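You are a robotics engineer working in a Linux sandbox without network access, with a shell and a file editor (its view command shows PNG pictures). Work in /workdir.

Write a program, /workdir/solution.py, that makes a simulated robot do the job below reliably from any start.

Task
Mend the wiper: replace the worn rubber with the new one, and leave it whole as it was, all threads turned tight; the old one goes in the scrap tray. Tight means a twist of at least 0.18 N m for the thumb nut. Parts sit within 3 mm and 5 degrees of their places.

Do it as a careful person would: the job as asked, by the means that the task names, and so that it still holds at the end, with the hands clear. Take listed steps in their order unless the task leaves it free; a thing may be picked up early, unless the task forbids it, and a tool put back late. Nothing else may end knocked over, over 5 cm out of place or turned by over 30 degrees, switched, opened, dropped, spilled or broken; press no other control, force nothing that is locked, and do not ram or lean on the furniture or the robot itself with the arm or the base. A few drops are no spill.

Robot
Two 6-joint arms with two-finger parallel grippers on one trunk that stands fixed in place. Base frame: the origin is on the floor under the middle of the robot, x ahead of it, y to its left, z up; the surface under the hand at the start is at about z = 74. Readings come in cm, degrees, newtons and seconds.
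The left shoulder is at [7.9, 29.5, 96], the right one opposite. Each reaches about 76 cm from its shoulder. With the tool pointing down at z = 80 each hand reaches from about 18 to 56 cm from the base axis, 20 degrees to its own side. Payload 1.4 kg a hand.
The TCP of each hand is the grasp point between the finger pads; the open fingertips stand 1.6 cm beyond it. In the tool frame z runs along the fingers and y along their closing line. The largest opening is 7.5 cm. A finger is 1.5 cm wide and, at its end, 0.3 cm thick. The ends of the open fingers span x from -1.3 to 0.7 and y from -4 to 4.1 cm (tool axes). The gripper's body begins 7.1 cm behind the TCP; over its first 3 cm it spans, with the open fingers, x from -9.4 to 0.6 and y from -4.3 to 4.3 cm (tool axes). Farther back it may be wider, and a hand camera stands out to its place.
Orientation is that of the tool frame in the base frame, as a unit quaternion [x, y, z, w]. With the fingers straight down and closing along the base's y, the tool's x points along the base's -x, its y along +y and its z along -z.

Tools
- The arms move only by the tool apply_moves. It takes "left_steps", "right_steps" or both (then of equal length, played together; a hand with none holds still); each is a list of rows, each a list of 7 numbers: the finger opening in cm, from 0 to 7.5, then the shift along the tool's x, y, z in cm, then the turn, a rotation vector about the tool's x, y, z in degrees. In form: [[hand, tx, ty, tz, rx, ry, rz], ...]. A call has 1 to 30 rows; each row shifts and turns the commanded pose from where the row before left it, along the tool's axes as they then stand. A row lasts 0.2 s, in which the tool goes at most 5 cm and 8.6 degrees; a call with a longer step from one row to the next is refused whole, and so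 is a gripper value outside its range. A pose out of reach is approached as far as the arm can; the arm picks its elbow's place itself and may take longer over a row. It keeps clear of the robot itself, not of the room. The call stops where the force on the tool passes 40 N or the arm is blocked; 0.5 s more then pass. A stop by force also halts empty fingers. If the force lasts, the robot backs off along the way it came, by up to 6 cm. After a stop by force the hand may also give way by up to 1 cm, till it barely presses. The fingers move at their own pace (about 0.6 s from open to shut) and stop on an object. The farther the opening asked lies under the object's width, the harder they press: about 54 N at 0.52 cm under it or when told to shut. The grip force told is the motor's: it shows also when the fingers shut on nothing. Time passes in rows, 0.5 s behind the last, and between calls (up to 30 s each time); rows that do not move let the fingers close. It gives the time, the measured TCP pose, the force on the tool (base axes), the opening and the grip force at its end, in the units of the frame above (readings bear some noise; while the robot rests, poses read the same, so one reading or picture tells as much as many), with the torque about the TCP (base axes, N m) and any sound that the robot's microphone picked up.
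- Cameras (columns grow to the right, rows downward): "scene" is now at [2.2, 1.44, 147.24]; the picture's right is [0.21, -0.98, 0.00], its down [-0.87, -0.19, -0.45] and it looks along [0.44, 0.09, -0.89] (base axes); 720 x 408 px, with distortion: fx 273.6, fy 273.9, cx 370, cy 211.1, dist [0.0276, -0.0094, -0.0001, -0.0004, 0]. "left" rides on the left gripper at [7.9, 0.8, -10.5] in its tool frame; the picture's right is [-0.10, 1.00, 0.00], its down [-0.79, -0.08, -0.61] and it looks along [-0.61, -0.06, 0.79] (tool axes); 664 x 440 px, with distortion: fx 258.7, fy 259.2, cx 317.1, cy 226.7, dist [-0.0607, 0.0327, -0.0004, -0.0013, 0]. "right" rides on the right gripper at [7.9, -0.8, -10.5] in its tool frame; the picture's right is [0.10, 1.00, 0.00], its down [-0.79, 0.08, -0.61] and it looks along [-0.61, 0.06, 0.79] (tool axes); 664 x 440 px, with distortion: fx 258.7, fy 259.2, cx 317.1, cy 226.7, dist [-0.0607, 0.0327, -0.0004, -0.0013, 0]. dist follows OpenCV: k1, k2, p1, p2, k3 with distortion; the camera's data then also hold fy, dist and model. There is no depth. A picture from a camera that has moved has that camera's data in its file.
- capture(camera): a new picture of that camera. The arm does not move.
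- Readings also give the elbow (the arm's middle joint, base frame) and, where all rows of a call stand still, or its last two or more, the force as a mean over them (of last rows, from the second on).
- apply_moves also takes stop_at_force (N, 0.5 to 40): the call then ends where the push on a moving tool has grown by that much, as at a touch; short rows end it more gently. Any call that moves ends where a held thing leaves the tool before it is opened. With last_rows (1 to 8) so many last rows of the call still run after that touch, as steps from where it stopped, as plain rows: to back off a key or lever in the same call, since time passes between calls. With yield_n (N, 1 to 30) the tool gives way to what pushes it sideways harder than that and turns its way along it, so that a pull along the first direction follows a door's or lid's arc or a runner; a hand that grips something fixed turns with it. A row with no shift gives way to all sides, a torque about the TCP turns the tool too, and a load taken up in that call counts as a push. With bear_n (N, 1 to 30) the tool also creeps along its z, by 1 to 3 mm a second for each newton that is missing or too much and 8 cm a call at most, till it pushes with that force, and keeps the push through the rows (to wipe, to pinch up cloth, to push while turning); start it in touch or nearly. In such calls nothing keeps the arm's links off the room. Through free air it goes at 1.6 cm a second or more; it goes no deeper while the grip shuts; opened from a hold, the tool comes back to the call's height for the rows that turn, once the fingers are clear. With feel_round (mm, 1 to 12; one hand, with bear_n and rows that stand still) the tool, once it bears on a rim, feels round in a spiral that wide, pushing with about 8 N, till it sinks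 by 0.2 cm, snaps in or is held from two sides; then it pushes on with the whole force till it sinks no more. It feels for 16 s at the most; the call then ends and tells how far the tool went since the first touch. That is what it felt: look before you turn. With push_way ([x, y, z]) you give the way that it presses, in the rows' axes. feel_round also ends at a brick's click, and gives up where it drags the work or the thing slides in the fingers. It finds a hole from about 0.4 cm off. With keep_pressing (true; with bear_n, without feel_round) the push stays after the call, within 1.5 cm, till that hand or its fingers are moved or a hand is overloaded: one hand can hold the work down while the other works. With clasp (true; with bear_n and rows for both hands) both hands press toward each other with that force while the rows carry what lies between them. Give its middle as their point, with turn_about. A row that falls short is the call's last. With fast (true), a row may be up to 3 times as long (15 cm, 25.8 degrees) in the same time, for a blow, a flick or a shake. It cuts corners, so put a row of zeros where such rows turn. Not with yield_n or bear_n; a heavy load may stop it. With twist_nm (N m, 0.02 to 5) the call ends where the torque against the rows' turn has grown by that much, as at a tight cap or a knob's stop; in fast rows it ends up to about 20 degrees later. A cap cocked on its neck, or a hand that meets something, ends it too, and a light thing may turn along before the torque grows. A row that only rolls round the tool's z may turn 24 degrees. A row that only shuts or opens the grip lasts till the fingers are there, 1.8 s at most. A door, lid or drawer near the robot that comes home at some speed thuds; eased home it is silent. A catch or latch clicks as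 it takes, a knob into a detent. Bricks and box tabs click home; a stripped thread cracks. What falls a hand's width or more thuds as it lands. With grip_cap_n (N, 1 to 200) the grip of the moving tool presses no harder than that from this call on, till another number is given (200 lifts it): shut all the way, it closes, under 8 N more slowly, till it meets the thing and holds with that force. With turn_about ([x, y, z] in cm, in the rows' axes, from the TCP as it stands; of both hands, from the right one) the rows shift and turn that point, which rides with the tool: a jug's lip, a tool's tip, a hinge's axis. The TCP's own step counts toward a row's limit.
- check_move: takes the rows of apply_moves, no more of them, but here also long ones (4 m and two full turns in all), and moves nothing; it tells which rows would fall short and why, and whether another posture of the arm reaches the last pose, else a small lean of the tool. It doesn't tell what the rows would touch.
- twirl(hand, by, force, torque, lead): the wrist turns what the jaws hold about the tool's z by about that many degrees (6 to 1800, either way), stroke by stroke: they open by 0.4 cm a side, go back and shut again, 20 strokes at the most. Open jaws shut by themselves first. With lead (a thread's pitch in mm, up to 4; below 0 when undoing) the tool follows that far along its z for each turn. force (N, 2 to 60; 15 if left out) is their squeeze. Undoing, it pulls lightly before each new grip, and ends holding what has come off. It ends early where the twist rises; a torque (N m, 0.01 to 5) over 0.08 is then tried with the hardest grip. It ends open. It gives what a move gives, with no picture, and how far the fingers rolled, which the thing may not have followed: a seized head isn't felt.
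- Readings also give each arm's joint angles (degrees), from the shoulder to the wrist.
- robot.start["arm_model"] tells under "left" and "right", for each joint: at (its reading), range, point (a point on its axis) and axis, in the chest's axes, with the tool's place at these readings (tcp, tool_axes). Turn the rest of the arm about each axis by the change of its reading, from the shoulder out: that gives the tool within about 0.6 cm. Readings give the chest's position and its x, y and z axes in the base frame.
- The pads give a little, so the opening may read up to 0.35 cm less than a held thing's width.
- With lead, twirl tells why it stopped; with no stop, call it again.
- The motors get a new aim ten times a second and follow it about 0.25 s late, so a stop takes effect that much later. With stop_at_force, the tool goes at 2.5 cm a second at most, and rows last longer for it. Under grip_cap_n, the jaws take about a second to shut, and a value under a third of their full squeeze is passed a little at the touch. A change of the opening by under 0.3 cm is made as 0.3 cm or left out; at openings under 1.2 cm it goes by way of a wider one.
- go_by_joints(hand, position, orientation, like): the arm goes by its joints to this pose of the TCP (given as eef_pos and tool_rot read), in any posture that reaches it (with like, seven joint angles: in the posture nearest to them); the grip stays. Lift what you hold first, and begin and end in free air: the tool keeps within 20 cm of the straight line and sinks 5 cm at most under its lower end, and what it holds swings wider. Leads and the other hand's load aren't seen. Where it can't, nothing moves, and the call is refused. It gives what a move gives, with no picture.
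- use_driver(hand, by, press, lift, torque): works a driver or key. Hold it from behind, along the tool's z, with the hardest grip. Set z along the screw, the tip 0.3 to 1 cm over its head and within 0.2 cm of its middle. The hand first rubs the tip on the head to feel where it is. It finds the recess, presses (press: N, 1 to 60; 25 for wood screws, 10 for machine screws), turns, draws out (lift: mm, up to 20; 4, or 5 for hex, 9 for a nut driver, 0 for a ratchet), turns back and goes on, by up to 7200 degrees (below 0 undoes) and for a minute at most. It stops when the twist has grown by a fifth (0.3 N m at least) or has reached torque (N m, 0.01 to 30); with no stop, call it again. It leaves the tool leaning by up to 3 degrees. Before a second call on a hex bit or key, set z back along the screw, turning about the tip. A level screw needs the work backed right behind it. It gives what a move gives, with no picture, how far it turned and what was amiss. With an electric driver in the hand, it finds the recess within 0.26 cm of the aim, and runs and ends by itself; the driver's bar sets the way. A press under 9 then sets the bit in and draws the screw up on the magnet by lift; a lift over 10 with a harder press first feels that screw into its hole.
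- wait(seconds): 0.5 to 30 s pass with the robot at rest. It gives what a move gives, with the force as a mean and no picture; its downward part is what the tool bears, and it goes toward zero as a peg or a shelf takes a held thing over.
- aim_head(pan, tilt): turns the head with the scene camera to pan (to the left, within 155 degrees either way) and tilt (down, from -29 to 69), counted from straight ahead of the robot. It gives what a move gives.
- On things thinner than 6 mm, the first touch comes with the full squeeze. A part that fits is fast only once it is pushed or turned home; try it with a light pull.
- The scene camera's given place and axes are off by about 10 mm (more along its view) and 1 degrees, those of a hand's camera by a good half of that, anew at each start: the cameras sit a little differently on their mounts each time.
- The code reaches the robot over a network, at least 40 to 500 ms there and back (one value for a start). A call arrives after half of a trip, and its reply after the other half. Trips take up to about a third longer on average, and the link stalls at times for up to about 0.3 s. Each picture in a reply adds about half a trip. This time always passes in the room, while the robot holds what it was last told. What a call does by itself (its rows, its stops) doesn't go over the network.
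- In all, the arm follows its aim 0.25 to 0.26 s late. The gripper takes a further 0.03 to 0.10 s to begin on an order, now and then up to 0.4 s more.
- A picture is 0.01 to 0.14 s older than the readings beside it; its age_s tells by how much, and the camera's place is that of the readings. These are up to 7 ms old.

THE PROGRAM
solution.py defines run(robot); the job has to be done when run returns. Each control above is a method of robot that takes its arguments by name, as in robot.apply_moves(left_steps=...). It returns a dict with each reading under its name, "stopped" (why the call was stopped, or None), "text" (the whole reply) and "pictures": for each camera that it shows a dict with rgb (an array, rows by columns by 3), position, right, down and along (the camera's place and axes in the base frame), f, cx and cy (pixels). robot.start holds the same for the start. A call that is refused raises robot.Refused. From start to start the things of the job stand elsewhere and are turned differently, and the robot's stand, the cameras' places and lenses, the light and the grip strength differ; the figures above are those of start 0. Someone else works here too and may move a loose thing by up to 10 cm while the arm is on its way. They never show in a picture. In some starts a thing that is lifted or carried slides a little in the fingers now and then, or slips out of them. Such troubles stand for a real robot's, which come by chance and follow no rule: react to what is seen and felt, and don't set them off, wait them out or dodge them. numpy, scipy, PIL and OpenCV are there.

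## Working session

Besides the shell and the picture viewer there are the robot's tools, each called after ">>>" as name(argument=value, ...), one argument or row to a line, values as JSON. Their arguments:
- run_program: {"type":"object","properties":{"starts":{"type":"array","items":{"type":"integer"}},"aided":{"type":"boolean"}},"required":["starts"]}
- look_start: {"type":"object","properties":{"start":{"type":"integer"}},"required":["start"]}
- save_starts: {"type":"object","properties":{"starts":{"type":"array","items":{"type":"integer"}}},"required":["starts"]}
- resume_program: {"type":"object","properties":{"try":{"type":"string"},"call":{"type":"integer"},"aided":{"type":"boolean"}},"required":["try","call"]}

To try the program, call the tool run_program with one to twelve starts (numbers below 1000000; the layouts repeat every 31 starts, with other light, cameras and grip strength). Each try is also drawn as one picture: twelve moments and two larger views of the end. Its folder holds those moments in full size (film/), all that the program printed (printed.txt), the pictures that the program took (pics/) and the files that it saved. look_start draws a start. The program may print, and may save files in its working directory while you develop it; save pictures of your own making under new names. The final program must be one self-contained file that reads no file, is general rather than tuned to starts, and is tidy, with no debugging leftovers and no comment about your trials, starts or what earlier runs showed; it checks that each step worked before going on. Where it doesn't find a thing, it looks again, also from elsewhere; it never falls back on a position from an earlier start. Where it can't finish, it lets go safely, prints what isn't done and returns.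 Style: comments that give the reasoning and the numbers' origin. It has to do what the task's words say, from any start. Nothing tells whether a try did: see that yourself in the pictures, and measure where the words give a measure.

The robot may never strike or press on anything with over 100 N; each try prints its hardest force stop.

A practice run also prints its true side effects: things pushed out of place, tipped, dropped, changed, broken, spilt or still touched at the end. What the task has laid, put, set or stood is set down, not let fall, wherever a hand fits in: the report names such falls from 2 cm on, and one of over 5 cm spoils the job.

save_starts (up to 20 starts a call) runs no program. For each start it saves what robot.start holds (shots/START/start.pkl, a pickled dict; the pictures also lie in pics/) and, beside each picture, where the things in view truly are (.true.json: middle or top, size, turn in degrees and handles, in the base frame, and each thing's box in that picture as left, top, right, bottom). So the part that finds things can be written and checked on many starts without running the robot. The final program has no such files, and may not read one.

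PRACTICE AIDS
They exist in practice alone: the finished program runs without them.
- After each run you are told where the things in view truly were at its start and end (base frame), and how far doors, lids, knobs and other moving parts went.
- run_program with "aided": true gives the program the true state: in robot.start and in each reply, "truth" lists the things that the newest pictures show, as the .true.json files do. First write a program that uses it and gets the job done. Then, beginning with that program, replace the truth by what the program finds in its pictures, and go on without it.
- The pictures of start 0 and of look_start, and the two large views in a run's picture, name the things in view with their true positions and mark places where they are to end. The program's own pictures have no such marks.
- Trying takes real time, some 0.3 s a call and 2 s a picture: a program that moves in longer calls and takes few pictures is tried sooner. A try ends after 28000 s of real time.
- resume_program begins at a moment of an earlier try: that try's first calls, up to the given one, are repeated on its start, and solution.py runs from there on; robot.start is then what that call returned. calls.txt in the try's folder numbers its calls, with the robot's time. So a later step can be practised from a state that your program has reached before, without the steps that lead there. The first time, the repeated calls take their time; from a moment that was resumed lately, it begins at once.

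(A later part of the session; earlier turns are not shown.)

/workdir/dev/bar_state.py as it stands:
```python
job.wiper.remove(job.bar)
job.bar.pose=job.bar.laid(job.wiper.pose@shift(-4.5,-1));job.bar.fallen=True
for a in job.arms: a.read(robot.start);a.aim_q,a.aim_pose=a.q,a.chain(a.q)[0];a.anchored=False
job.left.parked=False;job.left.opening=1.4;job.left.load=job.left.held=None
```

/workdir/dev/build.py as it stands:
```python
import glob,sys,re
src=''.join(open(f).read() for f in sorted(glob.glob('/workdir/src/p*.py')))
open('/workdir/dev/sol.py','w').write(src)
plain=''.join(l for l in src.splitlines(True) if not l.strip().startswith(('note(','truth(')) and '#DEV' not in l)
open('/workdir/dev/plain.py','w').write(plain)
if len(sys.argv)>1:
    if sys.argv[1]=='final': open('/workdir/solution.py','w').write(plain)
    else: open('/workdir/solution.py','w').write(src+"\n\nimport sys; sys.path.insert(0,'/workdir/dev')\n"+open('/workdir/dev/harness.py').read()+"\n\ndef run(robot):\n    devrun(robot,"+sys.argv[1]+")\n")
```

```bash
cd /workdir && grep -vE "lengthwise|rolled" runs/089*/notes.txt | cut -c1-130 | head -50; python3 dev/build.py "first=5,last=5,ckpt='088_start4064',before=open('/workdir/dev/bar_state.py').read()"
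```

```text
246|0 == 6 put the worn rubber in the scrap tray
249|529 sight worn rubber [-0.1   0.29 -0.14 -0.03  0.14  1.01] 0.79 63
250|529 sight scrap tray [ 0.31  0.92 -0.05 -0.09  0.2  -1.63] 0.87 77
250|529 in tray [11.45  1.56  4.85]
   T; wiper [35.6, 0.0, 75.8] y-91 t0; worn  [58.6, 14.4, 76.6] y6 t90; scrap [58.9, 15.0, 75.1] y-87 t0
252|532 sight worn rubber [ 0.08 -0.08 -0.01 -0.22 -0.16 -0.32] 0.86 69
   T; wiper [35.6, 0.0, 75.8] y-91 t0; worn  [58.6, 14.4, 76.6] y6 t90
254|538 sight worn rubber [ 0.09 -0.05 -0.05 -0.54 -0.61  0.28] 0.76 61
254|538 stage [ -2.55  -0.95   5.21   0.   160.     0.  ]
256|546 sight worn rubber [-0.13 -0.14 -0.08 -0.59 -0.11 -0.86] 0.95 54
258|552 sight worn rubber [ 0.29  0.28  0.1  -0.08  0.43  0.61] 0.98 46
264|565 took worn rubber 0.79 [ 0.21 -0.05  0.29 -0.11 -0.49 -0.02]
266|567 load worn rubber [-0.01 -0.05  0.    0.38  0.42  0.01] 1.00 23
270|577 load worn rubber [-0.04 -0.    0.02  0.01 -0.62 -0.11] 0.92 22
271|579 put worn rubber [-0.05  0.01 -0.28 -0.36  0.42 -0.4 ]
283|598 sight worn rubber [ -2.06   0.47  -0.17   1.08  -0.15 180.  ] 0.98 104
283|598 stage [   0.28   -0.95    2.28   -0.   -170.     -0.  ]
285|606 sight worn rubber [ 0.01 -0.26 -0.18 -0.03  0.01 -0.01] 1.00 88
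287|609 sight worn rubber [ 0.03 -0.06  0.13 -0.05  0.06  0.26] 1.00 67
291|615 sight worn rubber [ 0.01  0.01 -0.05 -0.05  0.02 -0.03] 1.00 63
291|615 touch [ 0.02 -0.07 -0.05 -0.08 -0.34 -0.05]
292|617 took worn rubber 4.19 [-0.04  0.03  0.05  0.06  0.38 -0.01]
294|620 load worn rubber [-0.03  0.04  0.01 -0.21  0.24  0.03] 0.98 53
298|629 load worn rubber [ 0.01  0.    0.01  0.21 -0.05 -0.01] 0.98 52
299|631 put worn rubber [-0.08  0.07 -0.06 -0.13  0.13  0.23]
305|638 sight worn rubber [-0.25 -0.16 -0.19 -0.21  0.18 -0.37] 0.92 98
307|642 sight worn rubber [ 0.09 -0.11  0.04  0.18 -0.07  0.51] 0.99 87
309|644 sight worn rubber [ 0.12  0.09  0.05  0.14 -0.12 -0.27] 0.99 70
313|651 sight worn rubber [-0.01  0.04 -0.02 -0.03 -0.04  0.05] 0.94 61
313|651 touch [-0.01 -0.03 -0.02 -0.06 -0.39 -0.04]
314|653 took worn rubber 4.22 [0.02 0.04 0.02 0.16 0.36 0.02]
316|655 load worn rubber [ 0.01  0.02 -0.01  0.22  0.02 -0.06] 0.98 56
320|660 load worn rubber [ 0.    0.01 -0.    0.23 -0.02  0.02] 0.98 56
321|662 put worn rubber [-0.08  0.05 -0.12  0.    0.18  0.06]
327|670 sight worn rubber [-0.13 -0.02 -0.18  0.02  0.2  -0.37] 0.96 102
   T; wiper [35.6, 0.0, 75.8] y-91 t0; worn  [39.9, 26.9, 74.4] y90 t180
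327|670 stage [ -2.55  -0.95   2.31   0.   160.     0.  ]
329|674 sight worn rubber [-0.08 -0.16  0.03 -0.22 -0.08  0.82] 0.99 88
331|676 sight worn rubber [ 0.06 -0.04  0.02 -0.06  0.08 -0.57] 0.99 89
334|681 sight worn rubber [-0.05  0.04 -0.08  0.04 -0.06  0.04] 0.98 104
334|681 touch [ 0.15 -0.12 -0.08 -0.63 -0.84  0.15]
335|683 took worn rubber 4.19 [-0.05  0.1   0.08  0.65  0.66 -0.2 ]
337|685 load worn rubber [ 0.03 -0.07  0.   -0.5   0.02 -0.03] 0.97 95
341|692 load worn rubber [-0.04 -0.01  0.03 -0.31  0.28  0.05] 0.79 77
341|692 sight scrap tray [-0.19 -0.23 -0.04  0.1  -0.23 -0.51] 1.00 28
345|697 load worn rubber [ 0.03  0.   -0.03 -0.25 -0.18 -0.14] 0.78 76
346|699 put worn rubber [-0.04 -0.17 -0.05 -0.28  0.18 -0.37]
352|706 sight worn rubber [ 0.18  0.15 -0.03  0.02 -0.38  0.53] 0.76 80
353|706 sight scrap tray [ 0.37  0.13 -0.02 -0.09  0.35  0.31] 0.93 80
353|706 in tray [11.26  2.42  1.52]
```

>>> resume_program(
  try="086_start4064",
  call=256,
  aided=true,
)

```text
start 4064: the program ran to its end; ended at 558 s after 50 calls; force stops 0; side effects: none; picture: runs/090_start4064/film.png
truly, at the start (base frame, cm): wiper handle middle [41.7, -9.3, 75.8], turned -52.0 degrees; new rubber middle [50.1, -38.6, 75.0], turned 51.0 degrees; clamp bar middle [39.3, -11.1, 76.0], turned -52.0 degrees; thumb nut middle [35.6, -6.4, 77.2], turned -52.0 degrees; thumb nut middle [43.0, -15.8, 77.2], turned -52.0 degrees; worn rubber middle [38.6, -11.7, 75.0], turned -52.0 degrees; scrap top [51.4, 15.1, 74.4], turned -90.0 degrees; spare rubber board middle [52.3, -33.4, 74.3], turned -90.0 degrees; scrap tray middle [51.4, 15.1, 75.1], turned -90.0 degrees
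truly, at the end (base frame, cm): wiper handle middle [36.3, -4.5, 75.8], turned -88.0 degrees; new rubber middle [50.1, -38.6, 75.0], turned 51.0 degrees; clamp bar middle [33.8, 27.1, 74.5], turned -89.0 degrees; thumb nut middle [28.8, 17.3, 74.7], turned -96.0 degrees; thumb nut middle [26.3, -18.9, 74.7], turned -126.0 degrees; worn rubber middle [32.4, -4.6, 75.0], turned -88.0 degrees; scrap top [51.4, 15.1, 74.4], turned -90.0 degrees; scrap tray middle [51.4, 15.1, 75.1], turned -90.0 degrees; spare rubber board middle [52.3, -33.4, 74.3], turned -90.0 degrees
```

```bash
cd /workdir && cp dev/final_086.py solution.py; cat runs/090*/notes.txt | cut -c1-130 | head -50
```

```text
238|0 == 5 take off the clamp bar
241|472 rolled to edge 0.91 43 against 0.51 24
241|472 sight clamp bar [-0.38 -0.22  0.68  0.08  1.28 -2.42] 0.91 48
   T; wiper [36.3, -4.5, 75.8] y-88 t0; clamp [31.8, 0.4, 76.6] y-91 t90
243|476 rolled to flat 0.53 25 against 0.88 40
243|476 sight clamp bar [-0.11  0.36  0.4   0.18  0.86  0.46] 0.88 46
243|476 stage [ -0.     0.     3.68   0.   180.     0.  ]
245|482 rolled to flat 0.56 28 against 1.00 45
245|482 sight clamp bar [-0.07  0.04  0.19  0.08 -0.01  0.48] 1.00 45
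247|488 rolled to flat 0.53 18 against 0.98 41
247|488 sight clamp bar [-0.   -0.05  0.04  0.05  0.01 -0.64] 0.98 42
249|494 took clamp bar 0.94 [ 0.1  -0.04  0.28 -0.33  0.06  0.26]
251|496 load clamp bar [ 0.    0.06  0.04 -0.41  0.6  -0.09] 1.00 19
255|503 load clamp bar [ 0.    0.01 -0.03 -0.09 -0.46  0.53] 0.78 14
256|505 put clamp bar [-0.15  0.25 -0.26  0.47  0.62  0.25]
267|524 rolled to edge 0.67 28 against 1.00 96
267|524 sight clamp bar [ 0.39  0.73 -0.06  0.48  0.36 -0.23] 1.00 96
269|532 sight clamp bar [ 0.02 -0.3   0.07  0.35 -0.02  0.54] 0.98 79
271|534 sight clamp bar [ 0.06  0.01 -0.1  -0.03  0.03 -0.6 ] 0.90 72
275|540 sight clamp bar [-0.03 -0.01  0.01  0.07  0.01  0.02] 0.91 62
275|540 touch [ 0.01  0.12  0.01 -0.1   0.    0.31]
276|542 took clamp bar 2.14 [-0.01 -0.13 -0.01  0.09 -0.01 -0.32]
278|544 load clamp bar [-0.01 -0.01  0.04  0.05  0.19 -0.14] 0.89 51
282|549 load clamp bar [-0.    0.   -0.2   0.01 -0.09 -0.2 ] 0.86 49
283|551 put clamp bar [-0.26  0.1  -0.09  0.39  0.63 -0.27]
288|557 sight clamp bar [-0.03  0.22 -0.01  0.32 -0.   -0.2 ] 1.00 96
   T; wiper [36.3, -4.5, 75.8] y-88 t0; clamp [33.8, 27.1, 74.5] y-89 t0
288|557 == end 6
```

```bash
cd /workdir && python3 dev/build.py final && cp solution.py dev/final_091.py && grep -nE "note\(|truth|#DEV|pickle|imwrite" solution.py; cd dev && python3 lint.py plain.py
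```

```text
undefined set()
no attr set()
unused ['run']
long []
```

>>> run_program(
  starts=[5022,5025,5027,5030,5033,5035,5038,5041,5043,5046,5049,5051],
  aided=false,
)

```text
start 5022: the program ran to its end; ended at 1186 s after 739 calls; force stops 0; side effects: none; picture: runs/091_start5022/film.png
truly, at the start (base frame, cm): wiper handle middle [46.7, 8.8, 75.8], turned -35.0 degrees; new rubber middle [50.8, -11.7, 75.0], turned -27.0 degrees; clamp bar middle [45.0, 6.4, 76.0], turned -35.0 degrees; thumb nut middle [40.1, 9.9, 77.2], turned -35.0 degrees; thumb nut middle [49.9, 2.9, 77.2], turned -35.0 degrees; worn rubber middle [44.4, 5.6, 75.0], turned -35.0 degrees; scrap top [54.4, 27.3, 74.4], turned -87.0 degrees; spare rubber board middle [54.5, -17.5, 74.3], turned -90.0 degrees; scrap tray middle [54.4, 27.3, 75.1], turned -87.0 degrees
truly, at the end (base frame, cm): wiper handle middle [46.6, 8.4, 75.8], turned -38.0 degrees; new rubber middle [44.1, 5.3, 75.0], turned -38.0 degrees; clamp bar middle [44.8, 5.9, 76.0], turned -38.0 degrees; thumb nut middle [40.0, 9.7, 77.2], turned -34.0 degrees; thumb nut middle [49.5, 2.3, 77.2], turned -49.0 degrees; worn rubber middle [54.6, 27.1, 74.8], turned 3.0 degrees; scrap top [54.4, 27.4, 74.4], turned -87.0 degrees; scrap tray middle [54.4, 27.4, 75.1], turned -87.0 degrees; spare rubber board middle [54.5, -17.5, 74.3], turned -90.0 degrees
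The right nut is tight: the hand reads 0.40 N m.
The left nut is tight: the hand reads 0.40 N m.
The wiper is mended, and the worn rubber lies in the scrap tray.

start 5025: the program ran to its end; ended at 1236 s after 678 calls; force stops 0; side effects: none; picture: runs/091_start5025/film.png
truly, at the start (base frame, cm): wiper handle middle [41.7, -9.3, 75.8], turned -52.0 degrees; new rubber middle [50.1, -38.6, 75.0], turned 51.0 degrees; clamp bar middle [39.3, -11.1, 76.0], turned -52.0 degrees; thumb nut middle [35.6, -6.4, 77.2], turned -52.0 degrees; thumb nut middle [43.0, -15.8, 77.2], turned -52.0 degrees; worn rubber middle [38.6, -11.7, 75.0], turned -52.0 degrees; scrap top [51.4, 15.1, 74.4], turned -90.0 degrees; spare rubber board middle [52.3, -33.4, 74.3], turned -90.0 degrees; scrap tray middle [51.4, 15.1, 75.1], turned -90.0 degrees
truly, at the end (base frame, cm): wiper handle middle [41.3, -8.8, 75.8], turned -54.0 degrees; new rubber middle [38.1, -11.1, 75.0], turned -54.0 degrees; clamp bar middle [38.9, -10.7, 76.0], turned -54.0 degrees; thumb nut middle [35.4, -5.8, 77.2], turned -46.0 degrees; thumb nut middle [42.5, -15.5, 77.2], turned -45.0 degrees; worn rubber middle [51.6, 15.1, 74.8], turned 0.0 degrees; scrap top [51.3, 15.1, 74.4], turned -90.0 degrees; spare rubber board middle [52.3, -33.4, 74.3], turned -90.0 degrees; scrap tray middle [51.3, 15.1, 75.1], turned -90.0 degrees
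The right nut is tight: the hand reads 0.48 N m.
The left nut is tight: the hand reads 0.45 N m.
The wiper is mended, and the worn rubber lies in the scrap tray.

start 5027: the program ran to its end; ended at 1425 s after 697 calls; force stops 0; side effects: none; picture: runs/091_start5027/film.png
truly, at the start (base frame, cm): wiper handle middle [37.7, -0.5, 75.8], turned -57.0 degrees; new rubber middle [51.2, -34.7, 75.0], turned 122.0 degrees; clamp bar middle [35.2, -2.1, 76.0], turned -57.0 degrees; thumb nut middle [31.9, 2.9, 77.2], turned -57.0 degrees; thumb nut middle [38.5, -7.1, 77.2], turned -57.0 degrees; worn rubber middle [34.4, -2.6, 75.0], turned -57.0 degrees; scrap top [54.2, 21.6, 74.4], turned -103.0 degrees; scrap tray middle [54.2, 21.6, 75.1], turned -103.0 degrees; spare rubber board middle [50.4, -30.8, 74.3], turned -88.0 degrees
truly, at the end (base frame, cm): wiper handle middle [37.4, -0.5, 75.8], turned -61.0 degrees; new rubber middle [34.1, -2.4, 75.0], turned -61.0 degrees; clamp bar middle [34.8, -2.1, 76.0], turned -60.0 degrees; thumb nut middle [31.9, 3.2, 77.2], turned -58.0 degrees; thumb nut middle [37.8, -7.2, 77.2], turned -58.0 degrees; worn rubber middle [54.1, 21.6, 74.8], turned -13.0 degrees; scrap top [54.2, 21.6, 74.4], turned -103.0 degrees; spare rubber board middle [50.4, -30.8, 74.3], turned -88.0 degrees; scrap tray middle [54.2, 21.6, 75.1], turned -103.0 degrees
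Trying again, because the clamp bar is no longer where it was.
The right nut is tight: the hand reads 0.41 N m.
The left nut is tight: the hand reads 0.37 N m.
The wiper is mended, and the worn rubber lies in the scrap tray.

start 5030: the program ran to its end; ended at 1400 s after 883 calls; force stops 0; side effects: none; picture: runs/091_start5030/film.png
truly, at the start (base frame, cm): wiper handle middle [42.0, 5.6, 75.8], turned -72.0 degrees; new rubber middle [55.9, -20.7, 75.0], turned -113.0 degrees; clamp bar middle [39.1, 4.7, 76.0], turned -72.0 degrees; thumb nut middle [37.3, 10.4, 77.2], turned -72.0 degrees; thumb nut middle [40.9, -1.0, 77.2], turned -72.0 degrees; worn rubber middle [38.2, 4.4, 75.0], turned -72.0 degrees; scrap top [53.1, 31.1, 74.4], turned -84.0 degrees; scrap tray middle [53.1, 31.1, 75.1], turned -84.0 degrees; spare rubber board middle [52.0, -22.1, 74.3], turned -85.0 degrees
truly, at the end (base frame, cm): wiper handle middle [42.3, 4.6, 75.8], turned -75.0 degrees; new rubber middle [38.6, 3.7, 75.0], turned -75.0 degrees; clamp bar middle [39.4, 3.7, 76.0], turned -75.0 degrees; thumb nut middle [37.9, 9.6, 77.2], turned -69.0 degrees; thumb nut middle [41.0, -2.0, 77.2], turned -95.0 degrees; worn rubber middle [52.6, 33.4, 74.8], turned -4.0 degrees; scrap top [52.9, 33.5, 74.4], turned -93.0 degrees; scrap tray middle [52.9, 33.5, 75.1], turned -93.0 degrees; spare rubber board middle [52.0, -22.1, 74.3], turned -85.0 degrees
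Trying again, because the right hand is stopped or has lost the thumb nut.
Trying again, because the right hand is stopped or has lost the thumb nut.
Trying again, because the left hand is stopped or has lost the clamp bar.
Trying again, because the left hand has missed the clamp bar.
The right nut is tight: the hand reads 0.43 N m.
The left nut is tight: the hand reads 0.39 N m.
The wiper is mended, and the worn rubber lies in the scrap tray.

start 5033: the program ran to its end; ended at 1102 s after 685 calls; force stops 0; side effects: none; picture: runs/091_start5033/film.png
truly, at the start (base frame, cm): wiper handle middle [48.4, 2.5, 75.8], turned -65.0 degrees; new rubber middle [61.4, -28.2, 75.0], turned -32.0 degrees; clamp bar middle [45.7, 1.2, 76.0], turned -65.0 degrees; thumb nut middle [43.1, 6.7, 77.2], turned -65.0 degrees; thumb nut middle [48.2, -4.2, 77.2], turned -65.0 degrees; worn rubber middle [44.8, 0.8, 75.0], turned -65.0 degrees; scrap top [56.1, 27.5, 74.4], turned -81.0 degrees; scrap tray middle [56.1, 27.5, 75.1], turned -81.0 degrees; spare rubber board middle [58.2, -27.7, 74.3], turned -72.0 degrees
truly, at the end (base frame, cm): wiper handle middle [47.9, 2.3, 75.8], turned -67.0 degrees; new rubber middle [44.3, 0.8, 75.0], turned -67.0 degrees; clamp bar middle [45.2, 1.0, 76.0], turned -67.0 degrees; thumb nut middle [42.8, 6.6, 77.2], turned -54.0 degrees; thumb nut middle [47.5, -4.4, 77.2], turned -61.0 degrees; worn rubber middle [56.2, 27.6, 74.8], turned 9.0 degrees; scrap top [56.1, 27.5, 74.4], turned -81.0 degrees; scrap tray middle [56.1, 27.5, 75.1], turned -81.0 degrees; spare rubber board middle [58.2, -27.7, 74.3], turned -72.0 degrees
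The right nut is tight: the hand reads 0.36 N m.
The left nut is tight: the hand reads 0.41 N m.
The wiper is mended, and the worn rubber lies in the scrap tray.

start 5035: the program ran to its end; ended at 1420 s after 735 calls; force stops 0; side effects: none; picture: runs/091_start5035/film.png
truly, at the start (base frame, cm): wiper handle middle [53.2, -5.6, 75.8], turned -59.0 degrees; new rubber middle [55.9, -23.7, 75.0], turned -177.0 degrees; clamp bar middle [50.6, -7.1, 76.0], turned -59.0 degrees; thumb nut middle [47.5, -1.9, 77.2], turned -59.0 degrees; thumb nut middle [53.6, -12.2, 77.2], turned -59.0 degrees; worn rubber middle [49.8, -7.6, 75.0], turned -59.0 degrees; scrap top [52.9, 24.5, 74.4], turned -109.0 degrees; spare rubber board middle [54.5, -27.5, 74.3], turned -90.0 degrees; scrap tray middle [52.9, 24.5, 75.1], turned -109.0 degrees
truly, at the end (base frame, cm): wiper handle middle [52.0, -5.7, 75.8], turned -60.0 degrees; new rubber middle [48.6, -7.6, 75.0], turned -60.0 degrees; clamp bar middle [49.4, -7.2, 76.0], turned -60.0 degrees; thumb nut middle [46.5, -2.0, 77.2], turned -42.0 degrees; thumb nut middle [52.4, -12.4, 77.2], turned -51.0 degrees; worn rubber middle [52.9, 24.2, 74.8], turned -19.0 degrees; scrap top [53.1, 24.4, 74.4], turned -109.0 degrees; spare rubber board middle [54.5, -27.5, 74.3], turned -90.0 degrees; scrap tray middle [53.1, 24.4, 75.1], turned -109.0 degrees
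The right nut is tight: the hand reads 0.39 N m.
The left nut is tight: the hand reads 0.33 N m.
The wiper is mended, and the worn rubber lies in the scrap tray.

start 5038: the program ran to its end; ended at 1360 s after 721 calls; force stops 0; side effects: none; picture: runs/091_start5038/film.png
truly, at the start (base frame, cm): wiper handle middle [39.4, -7.0, 75.8], turned -85.0 degrees; new rubber middle [60.0, -29.5, 75.0], turned 74.0 degrees; clamp bar middle [36.4, -7.3, 76.0], turned -85.0 degrees; thumb nut middle [35.9, -1.3, 77.2], turned -85.0 degrees; thumb nut middle [36.9, -13.2, 77.2], turned -85.0 degrees; worn rubber middle [35.5, -7.3, 75.0], turned -85.0 degrees; scrap top [53.7, 14.9, 74.4], turned -86.0 degrees; spare rubber board middle [54.0, -33.2, 74.3], turned -90.0 degrees; scrap tray middle [53.7, 14.9, 75.1], turned -86.0 degrees
truly, at the end (base frame, cm): wiper handle middle [38.9, -6.9, 75.8], turned -86.0 degrees; new rubber middle [35.1, -7.1, 75.0], turned -86.0 degrees; clamp bar middle [36.0, -7.2, 76.0], turned -86.0 degrees; thumb nut middle [35.5, -1.2, 77.2], turned -70.0 degrees; thumb nut middle [36.4, -13.1, 77.2], turned -69.0 degrees; worn rubber middle [53.8, 14.8, 74.8], turned 4.0 degrees; scrap top [53.7, 14.9, 74.4], turned -86.0 degrees; spare rubber board middle [53.8, -33.1, 74.3], turned -90.0 degrees; scrap tray middle [53.7, 14.9, 75.1], turned -86.0 degrees
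The right nut is tight: the hand reads 0.38 N m.
The left nut is tight: the hand reads 0.45 N m.
The wiper is mended, and the worn rubber lies in the scrap tray.

start 5041: the program ran to its end; ended at 1209 s after 703 calls; force stops 0; side effects: none; picture: runs/091_start5041/film.png
truly, at the start (base frame, cm): wiper handle middle [42.6, -1.8, 75.8], turned -123.0 degrees; new rubber middle [46.1, -21.2, 75.0], turned 7.0 degrees; clamp bar middle [40.1, -0.1, 76.0], turned -123.0 degrees; thumb nut middle [43.4, 4.9, 77.2], turned -123.0 degrees; thumb nut middle [36.9, -5.2, 77.2], turned -123.0 degrees; worn rubber middle [39.3, 0.4, 75.0], turned -123.0 degrees; scrap top [51.8, 25.0, 74.4], turned -110.0 degrees; scrap tray middle [51.8, 25.0, 75.1], turned -110.0 degrees; spare rubber board middle [53.1, -24.9, 74.3], turned -95.0 degrees
truly, at the end (base frame, cm): wiper handle middle [42.1, -1.5, 75.8], turned -121.0 degrees; new rubber middle [38.9, 0.6, 75.0], turned -122.0 degrees; clamp bar middle [39.4, 0.0, 76.0], turned -122.0 degrees; thumb nut middle [42.7, 5.2, 77.2], turned -120.0 degrees; thumb nut middle [36.4, -5.1, 77.2], turned -127.0 degrees; worn rubber middle [51.9, 25.0, 74.8], turned -20.0 degrees; scrap top [51.8, 25.0, 74.4], turned -110.0 degrees; scrap tray middle [51.8, 25.0, 75.1], turned -110.0 degrees; spare rubber board middle [53.1, -24.9, 74.3], turned -95.0 degrees
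Trying again, because the right hand is stopped or has lost the new rubber.
The right nut is tight: the hand reads 0.41 N m.
The left nut is tight: the hand reads 0.33 N m.
The wiper is mended, and the worn rubber lies in the scrap tray.

start 5043: the program ran to its end; ended at 1234 s after 751 calls; force stops 0; side effects: none; picture: runs/091_start5043/film.png
truly, at the start (base frame, cm): wiper handle middle [57.2, 6.0, 75.8], turned -119.0 degrees; new rubber middle [45.3, -18.5, 75.0], turned -7.0 degrees; clamp bar middle [54.6, 7.4, 76.0], turned -119.0 degrees; thumb nut middle [57.5, 12.7, 77.2], turned -119.0 degrees; thumb nut middle [51.7, 2.2, 77.2], turned -119.0 degrees; worn rubber middle [53.8, 7.9, 75.0], turned -119.0 degrees; scrap top [52.9, 32.3, 74.4], turned -93.0 degrees; scrap tray middle [52.9, 32.3, 75.1], turned -93.0 degrees; spare rubber board middle [54.1, -21.3, 74.3], turned -86.0 degrees
truly, at the end (base frame, cm): wiper handle middle [55.9, 6.1, 75.8], turned -118.0 degrees; new rubber middle [52.6, 8.0, 75.0], turned -118.0 degrees; clamp bar middle [53.2, 7.5, 76.0], turned -118.0 degrees; thumb nut middle [56.1, 12.8, 77.2], turned -107.0 degrees; thumb nut middle [50.5, 2.2, 77.2], turned -108.0 degrees; worn rubber middle [52.8, 32.2, 74.8], turned -3.0 degrees; scrap top [52.9, 32.3, 74.4], turned -93.0 degrees; scrap tray middle [52.9, 32.3, 75.1], turned -93.0 degrees; spare rubber board middle [54.1, -21.3, 74.3], turned -86.0 degrees
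The right nut is tight: the hand reads 0.47 N m.
The left nut is tight: the hand reads 0.36 N m.
The wiper is mended, and the worn rubber lies in the scrap tray.

start 5046: the program ran to its end; ended at 1210 s after 733 calls; force stops 0; side effects: none; picture: runs/091_start5046/film.png
truly, at the start (base frame, cm): wiper handle middle [52.0, 10.9, 75.8], turned -80.0 degrees; new rubber middle [50.8, -17.9, 75.0], turned -102.0 degrees; clamp bar middle [49.1, 10.4, 76.0], turned -80.0 degrees; thumb nut middle [48.1, 16.3, 77.2], turned -80.0 degrees; thumb nut middle [50.1, 4.5, 77.2], turned -80.0 degrees; worn rubber middle [48.1, 10.2, 75.0], turned -80.0 degrees; scrap top [52.0, 34.7, 74.4], turned -100.0 degrees; scrap tray middle [52.0, 34.7, 75.1], turned -100.0 degrees; spare rubber board middle [53.8, -18.6, 74.3], turned -91.0 degrees
truly, at the end (base frame, cm): wiper handle middle [51.7, 10.6, 75.8], turned -82.0 degrees; new rubber middle [47.8, 10.1, 75.0], turned -82.0 degrees; clamp bar middle [48.7, 10.1, 76.0], turned -82.0 degrees; thumb nut middle [47.8, 16.1, 77.2], turned -94.0 degrees; thumb nut middle [49.6, 4.2, 77.2], turned -96.0 degrees; worn rubber middle [52.4, 34.6, 74.8], turned -10.0 degrees; scrap top [52.0, 34.7, 74.4], turned -100.0 degrees; scrap tray middle [52.0, 34.7, 75.1], turned -100.0 degrees; spare rubber board middle [53.8, -18.6, 74.3], turned -91.0 degrees
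The right nut is tight: the hand reads 0.41 N m.
The left nut is tight: the hand reads 0.43 N m.
The wiper is mended, and the worn rubber lies in the scrap tray.

start 5049: the program ran to its end; ended at 1204 s after 701 calls; force stops 0; side effects: none; picture: runs/091_start5049/film.png
truly, at the start (base frame, cm): wiper handle middle [52.1, 6.4, 75.8], turned -67.0 degrees; new rubber middle [48.9, -16.9, 75.0], turned 30.0 degrees; clamp bar middle [49.3, 5.2, 76.0], turned -67.0 degrees; thumb nut middle [47.0, 10.8, 77.2], turned -67.0 degrees; thumb nut middle [51.7, -0.3, 77.2], turned -67.0 degrees; worn rubber middle [48.5, 4.9, 75.0], turned -67.0 degrees; scrap top [57.0, 25.6, 74.4], turned -90.0 degrees; scrap tray middle [57.0, 25.6, 75.1], turned -90.0 degrees; spare rubber board middle [58.0, -22.9, 74.3], turned -93.0 degrees
truly, at the end (base frame, cm): wiper handle middle [51.4, 6.4, 75.8], turned -69.0 degrees; new rubber middle [47.7, 5.1, 75.0], turned -69.0 degrees; clamp bar middle [48.6, 5.3, 76.0], turned -69.0 degrees; thumb nut middle [46.5, 10.9, 77.2], turned -71.0 degrees; thumb nut middle [50.8, -0.3, 77.2], turned -86.0 degrees; worn rubber middle [57.3, 25.8, 74.8], turned 0.0 degrees; scrap top [57.0, 25.6, 74.4], turned -90.0 degrees; scrap tray middle [57.0, 25.6, 75.1], turned -90.0 degrees; spare rubber board middle [58.0, -22.9, 74.3], turned -93.0 degrees
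Trying again, because the clamp bar is no longer where it was.
The right nut is tight: the hand reads 0.38 N m.
The left nut is tight: the hand reads 0.35 N m.
The wiper is mended, and the worn rubber lies in the scrap tray.

start 5051: the program ran to its end; ended at 1376 s after 838 calls; force stops 0; side effects: none; picture: runs/091_start5051/film.png
truly, at the start (base frame, cm): wiper handle middle [52.6, 10.2, 75.8], turned -114.0 degrees; new rubber middle [60.9, -21.1, 75.0], turned -47.0 degrees; clamp bar middle [49.9, 11.4, 76.0], turned -114.0 degrees; thumb nut middle [52.3, 16.9, 77.2], turned -114.0 degrees; thumb nut middle [47.5, 5.9, 77.2], turned -114.0 degrees; worn rubber middle [49.0, 11.8, 75.0], turned -114.0 degrees; scrap top [64.4, 32.4, 74.4], turned -86.0 degrees; scrap tray middle [64.4, 32.4, 75.1], turned -86.0 degrees; spare rubber board middle [64.4, -20.0, 74.3], turned -90.0 degrees
truly, at the end (base frame, cm): wiper handle middle [51.6, 9.7, 75.8], turned -112.0 degrees; new rubber middle [48.0, 11.2, 75.0], turned -112.0 degrees; clamp bar middle [48.7, 10.7, 76.0], turned -112.0 degrees; thumb nut middle [51.0, 16.4, 77.2], turned -159.0 degrees; thumb nut middle [46.5, 5.3, 77.2], turned -98.0 degrees; worn rubber middle [64.3, 32.6, 74.8], turned 4.0 degrees; scrap top [64.5, 32.4, 74.4], turned -86.0 degrees; scrap tray middle [64.5, 32.4, 75.1], turned -86.0 degrees; spare rubber board middle [64.4, -20.1, 74.3], turned -90.0 degrees
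Trying again, because the left hand is stopped or has lost the clamp bar.
Trying again, because the left arm cannot reach that far.
The right nut is tight: the hand reads 0.39 N m.
The left nut is tight: the hand reads 0.35 N m.
The wiper is mended, and the worn rubber lies in the scrap tray.
```

```bash
cd /workdir && cmp solution.py dev/final_091.py && cmp solution.py runs/091_start5051/solution.py && echo same; grep -nE "^(import|from) " solution.py; grep -niE "#.*(start [0-9]|trial|earlier run|debug)" solution.py; cd runs/091_start5030/pics; ls | grep png | sed -n 62,110p | tr '\n' ' '
```

```text
same
8:import contextlib
9:import itertools
11:import cv2
12:import numpy as np
13:from scipy.optimize import least_squares
14:from scipy.spatial.transform import Rotation
261_right.png 264_right.png 269_right.png 275_right.png 279_left.png 282_left.png 286_left.png 289_left.png 292_left.png 295_left.png 298_left.png 301_left.png 305_left.png 308_left.png 310_left.png 317_left.png 323_left.png 329_left.png 334_left.png 341_left.png 346_left.png 351_left.png 358_left.png 363_left.png 368_left.png 372_left.png 378_left.png 380_left.png 382_left.png 384_left.png 392_left.png 400_left.png 402_left.png 405_left.png 407_left.png 421_left.png 426_left.png 438_left.png 440_left.png 442_left.png 456_left.png 463_left.png 477_left.png 483_left.png 485_left.png 487_left.png 490_left.png 492_left.png 499_left.png 
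```

View /workdir/runs/091_start5030/film.png

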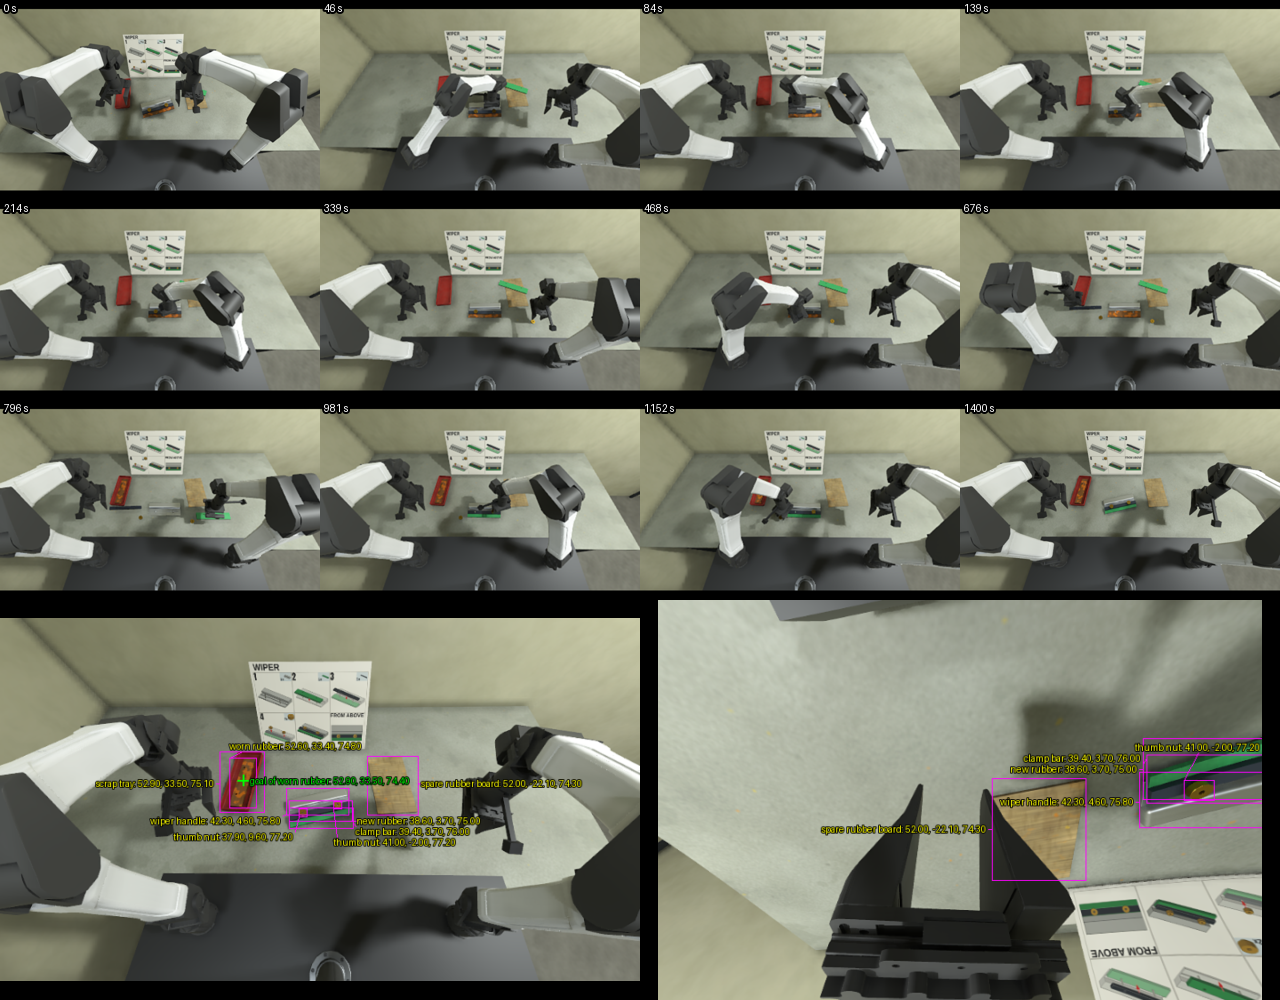

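```bash
cd /workdir && cmp solution.py dev/final_091.py && echo identical && python3 -m py_compile solution.py && echo compiles && wc -l solution.py && grep -nE "^(import|from) " solution.py && (grep -nE "open\(|imwrite|imread|pickle|truth|np\.save|np\.load|DEBUG|TODO" solution.py || echo "no file access / debug leftovers")
```

```text
identical
compiles
2057 solution.py
8:import contextlib
9:import itertools
11:import cv2
12:import numpy as np
13:from scipy.optimize import least_squares
14:from scipy.spatial.transform import Rotation
1020:    def open(self, width):
1414:            arm.open(min(arm.width + 1.4, WIDE_OPEN))
1777:        arm.open(NUT_OPEN)
```

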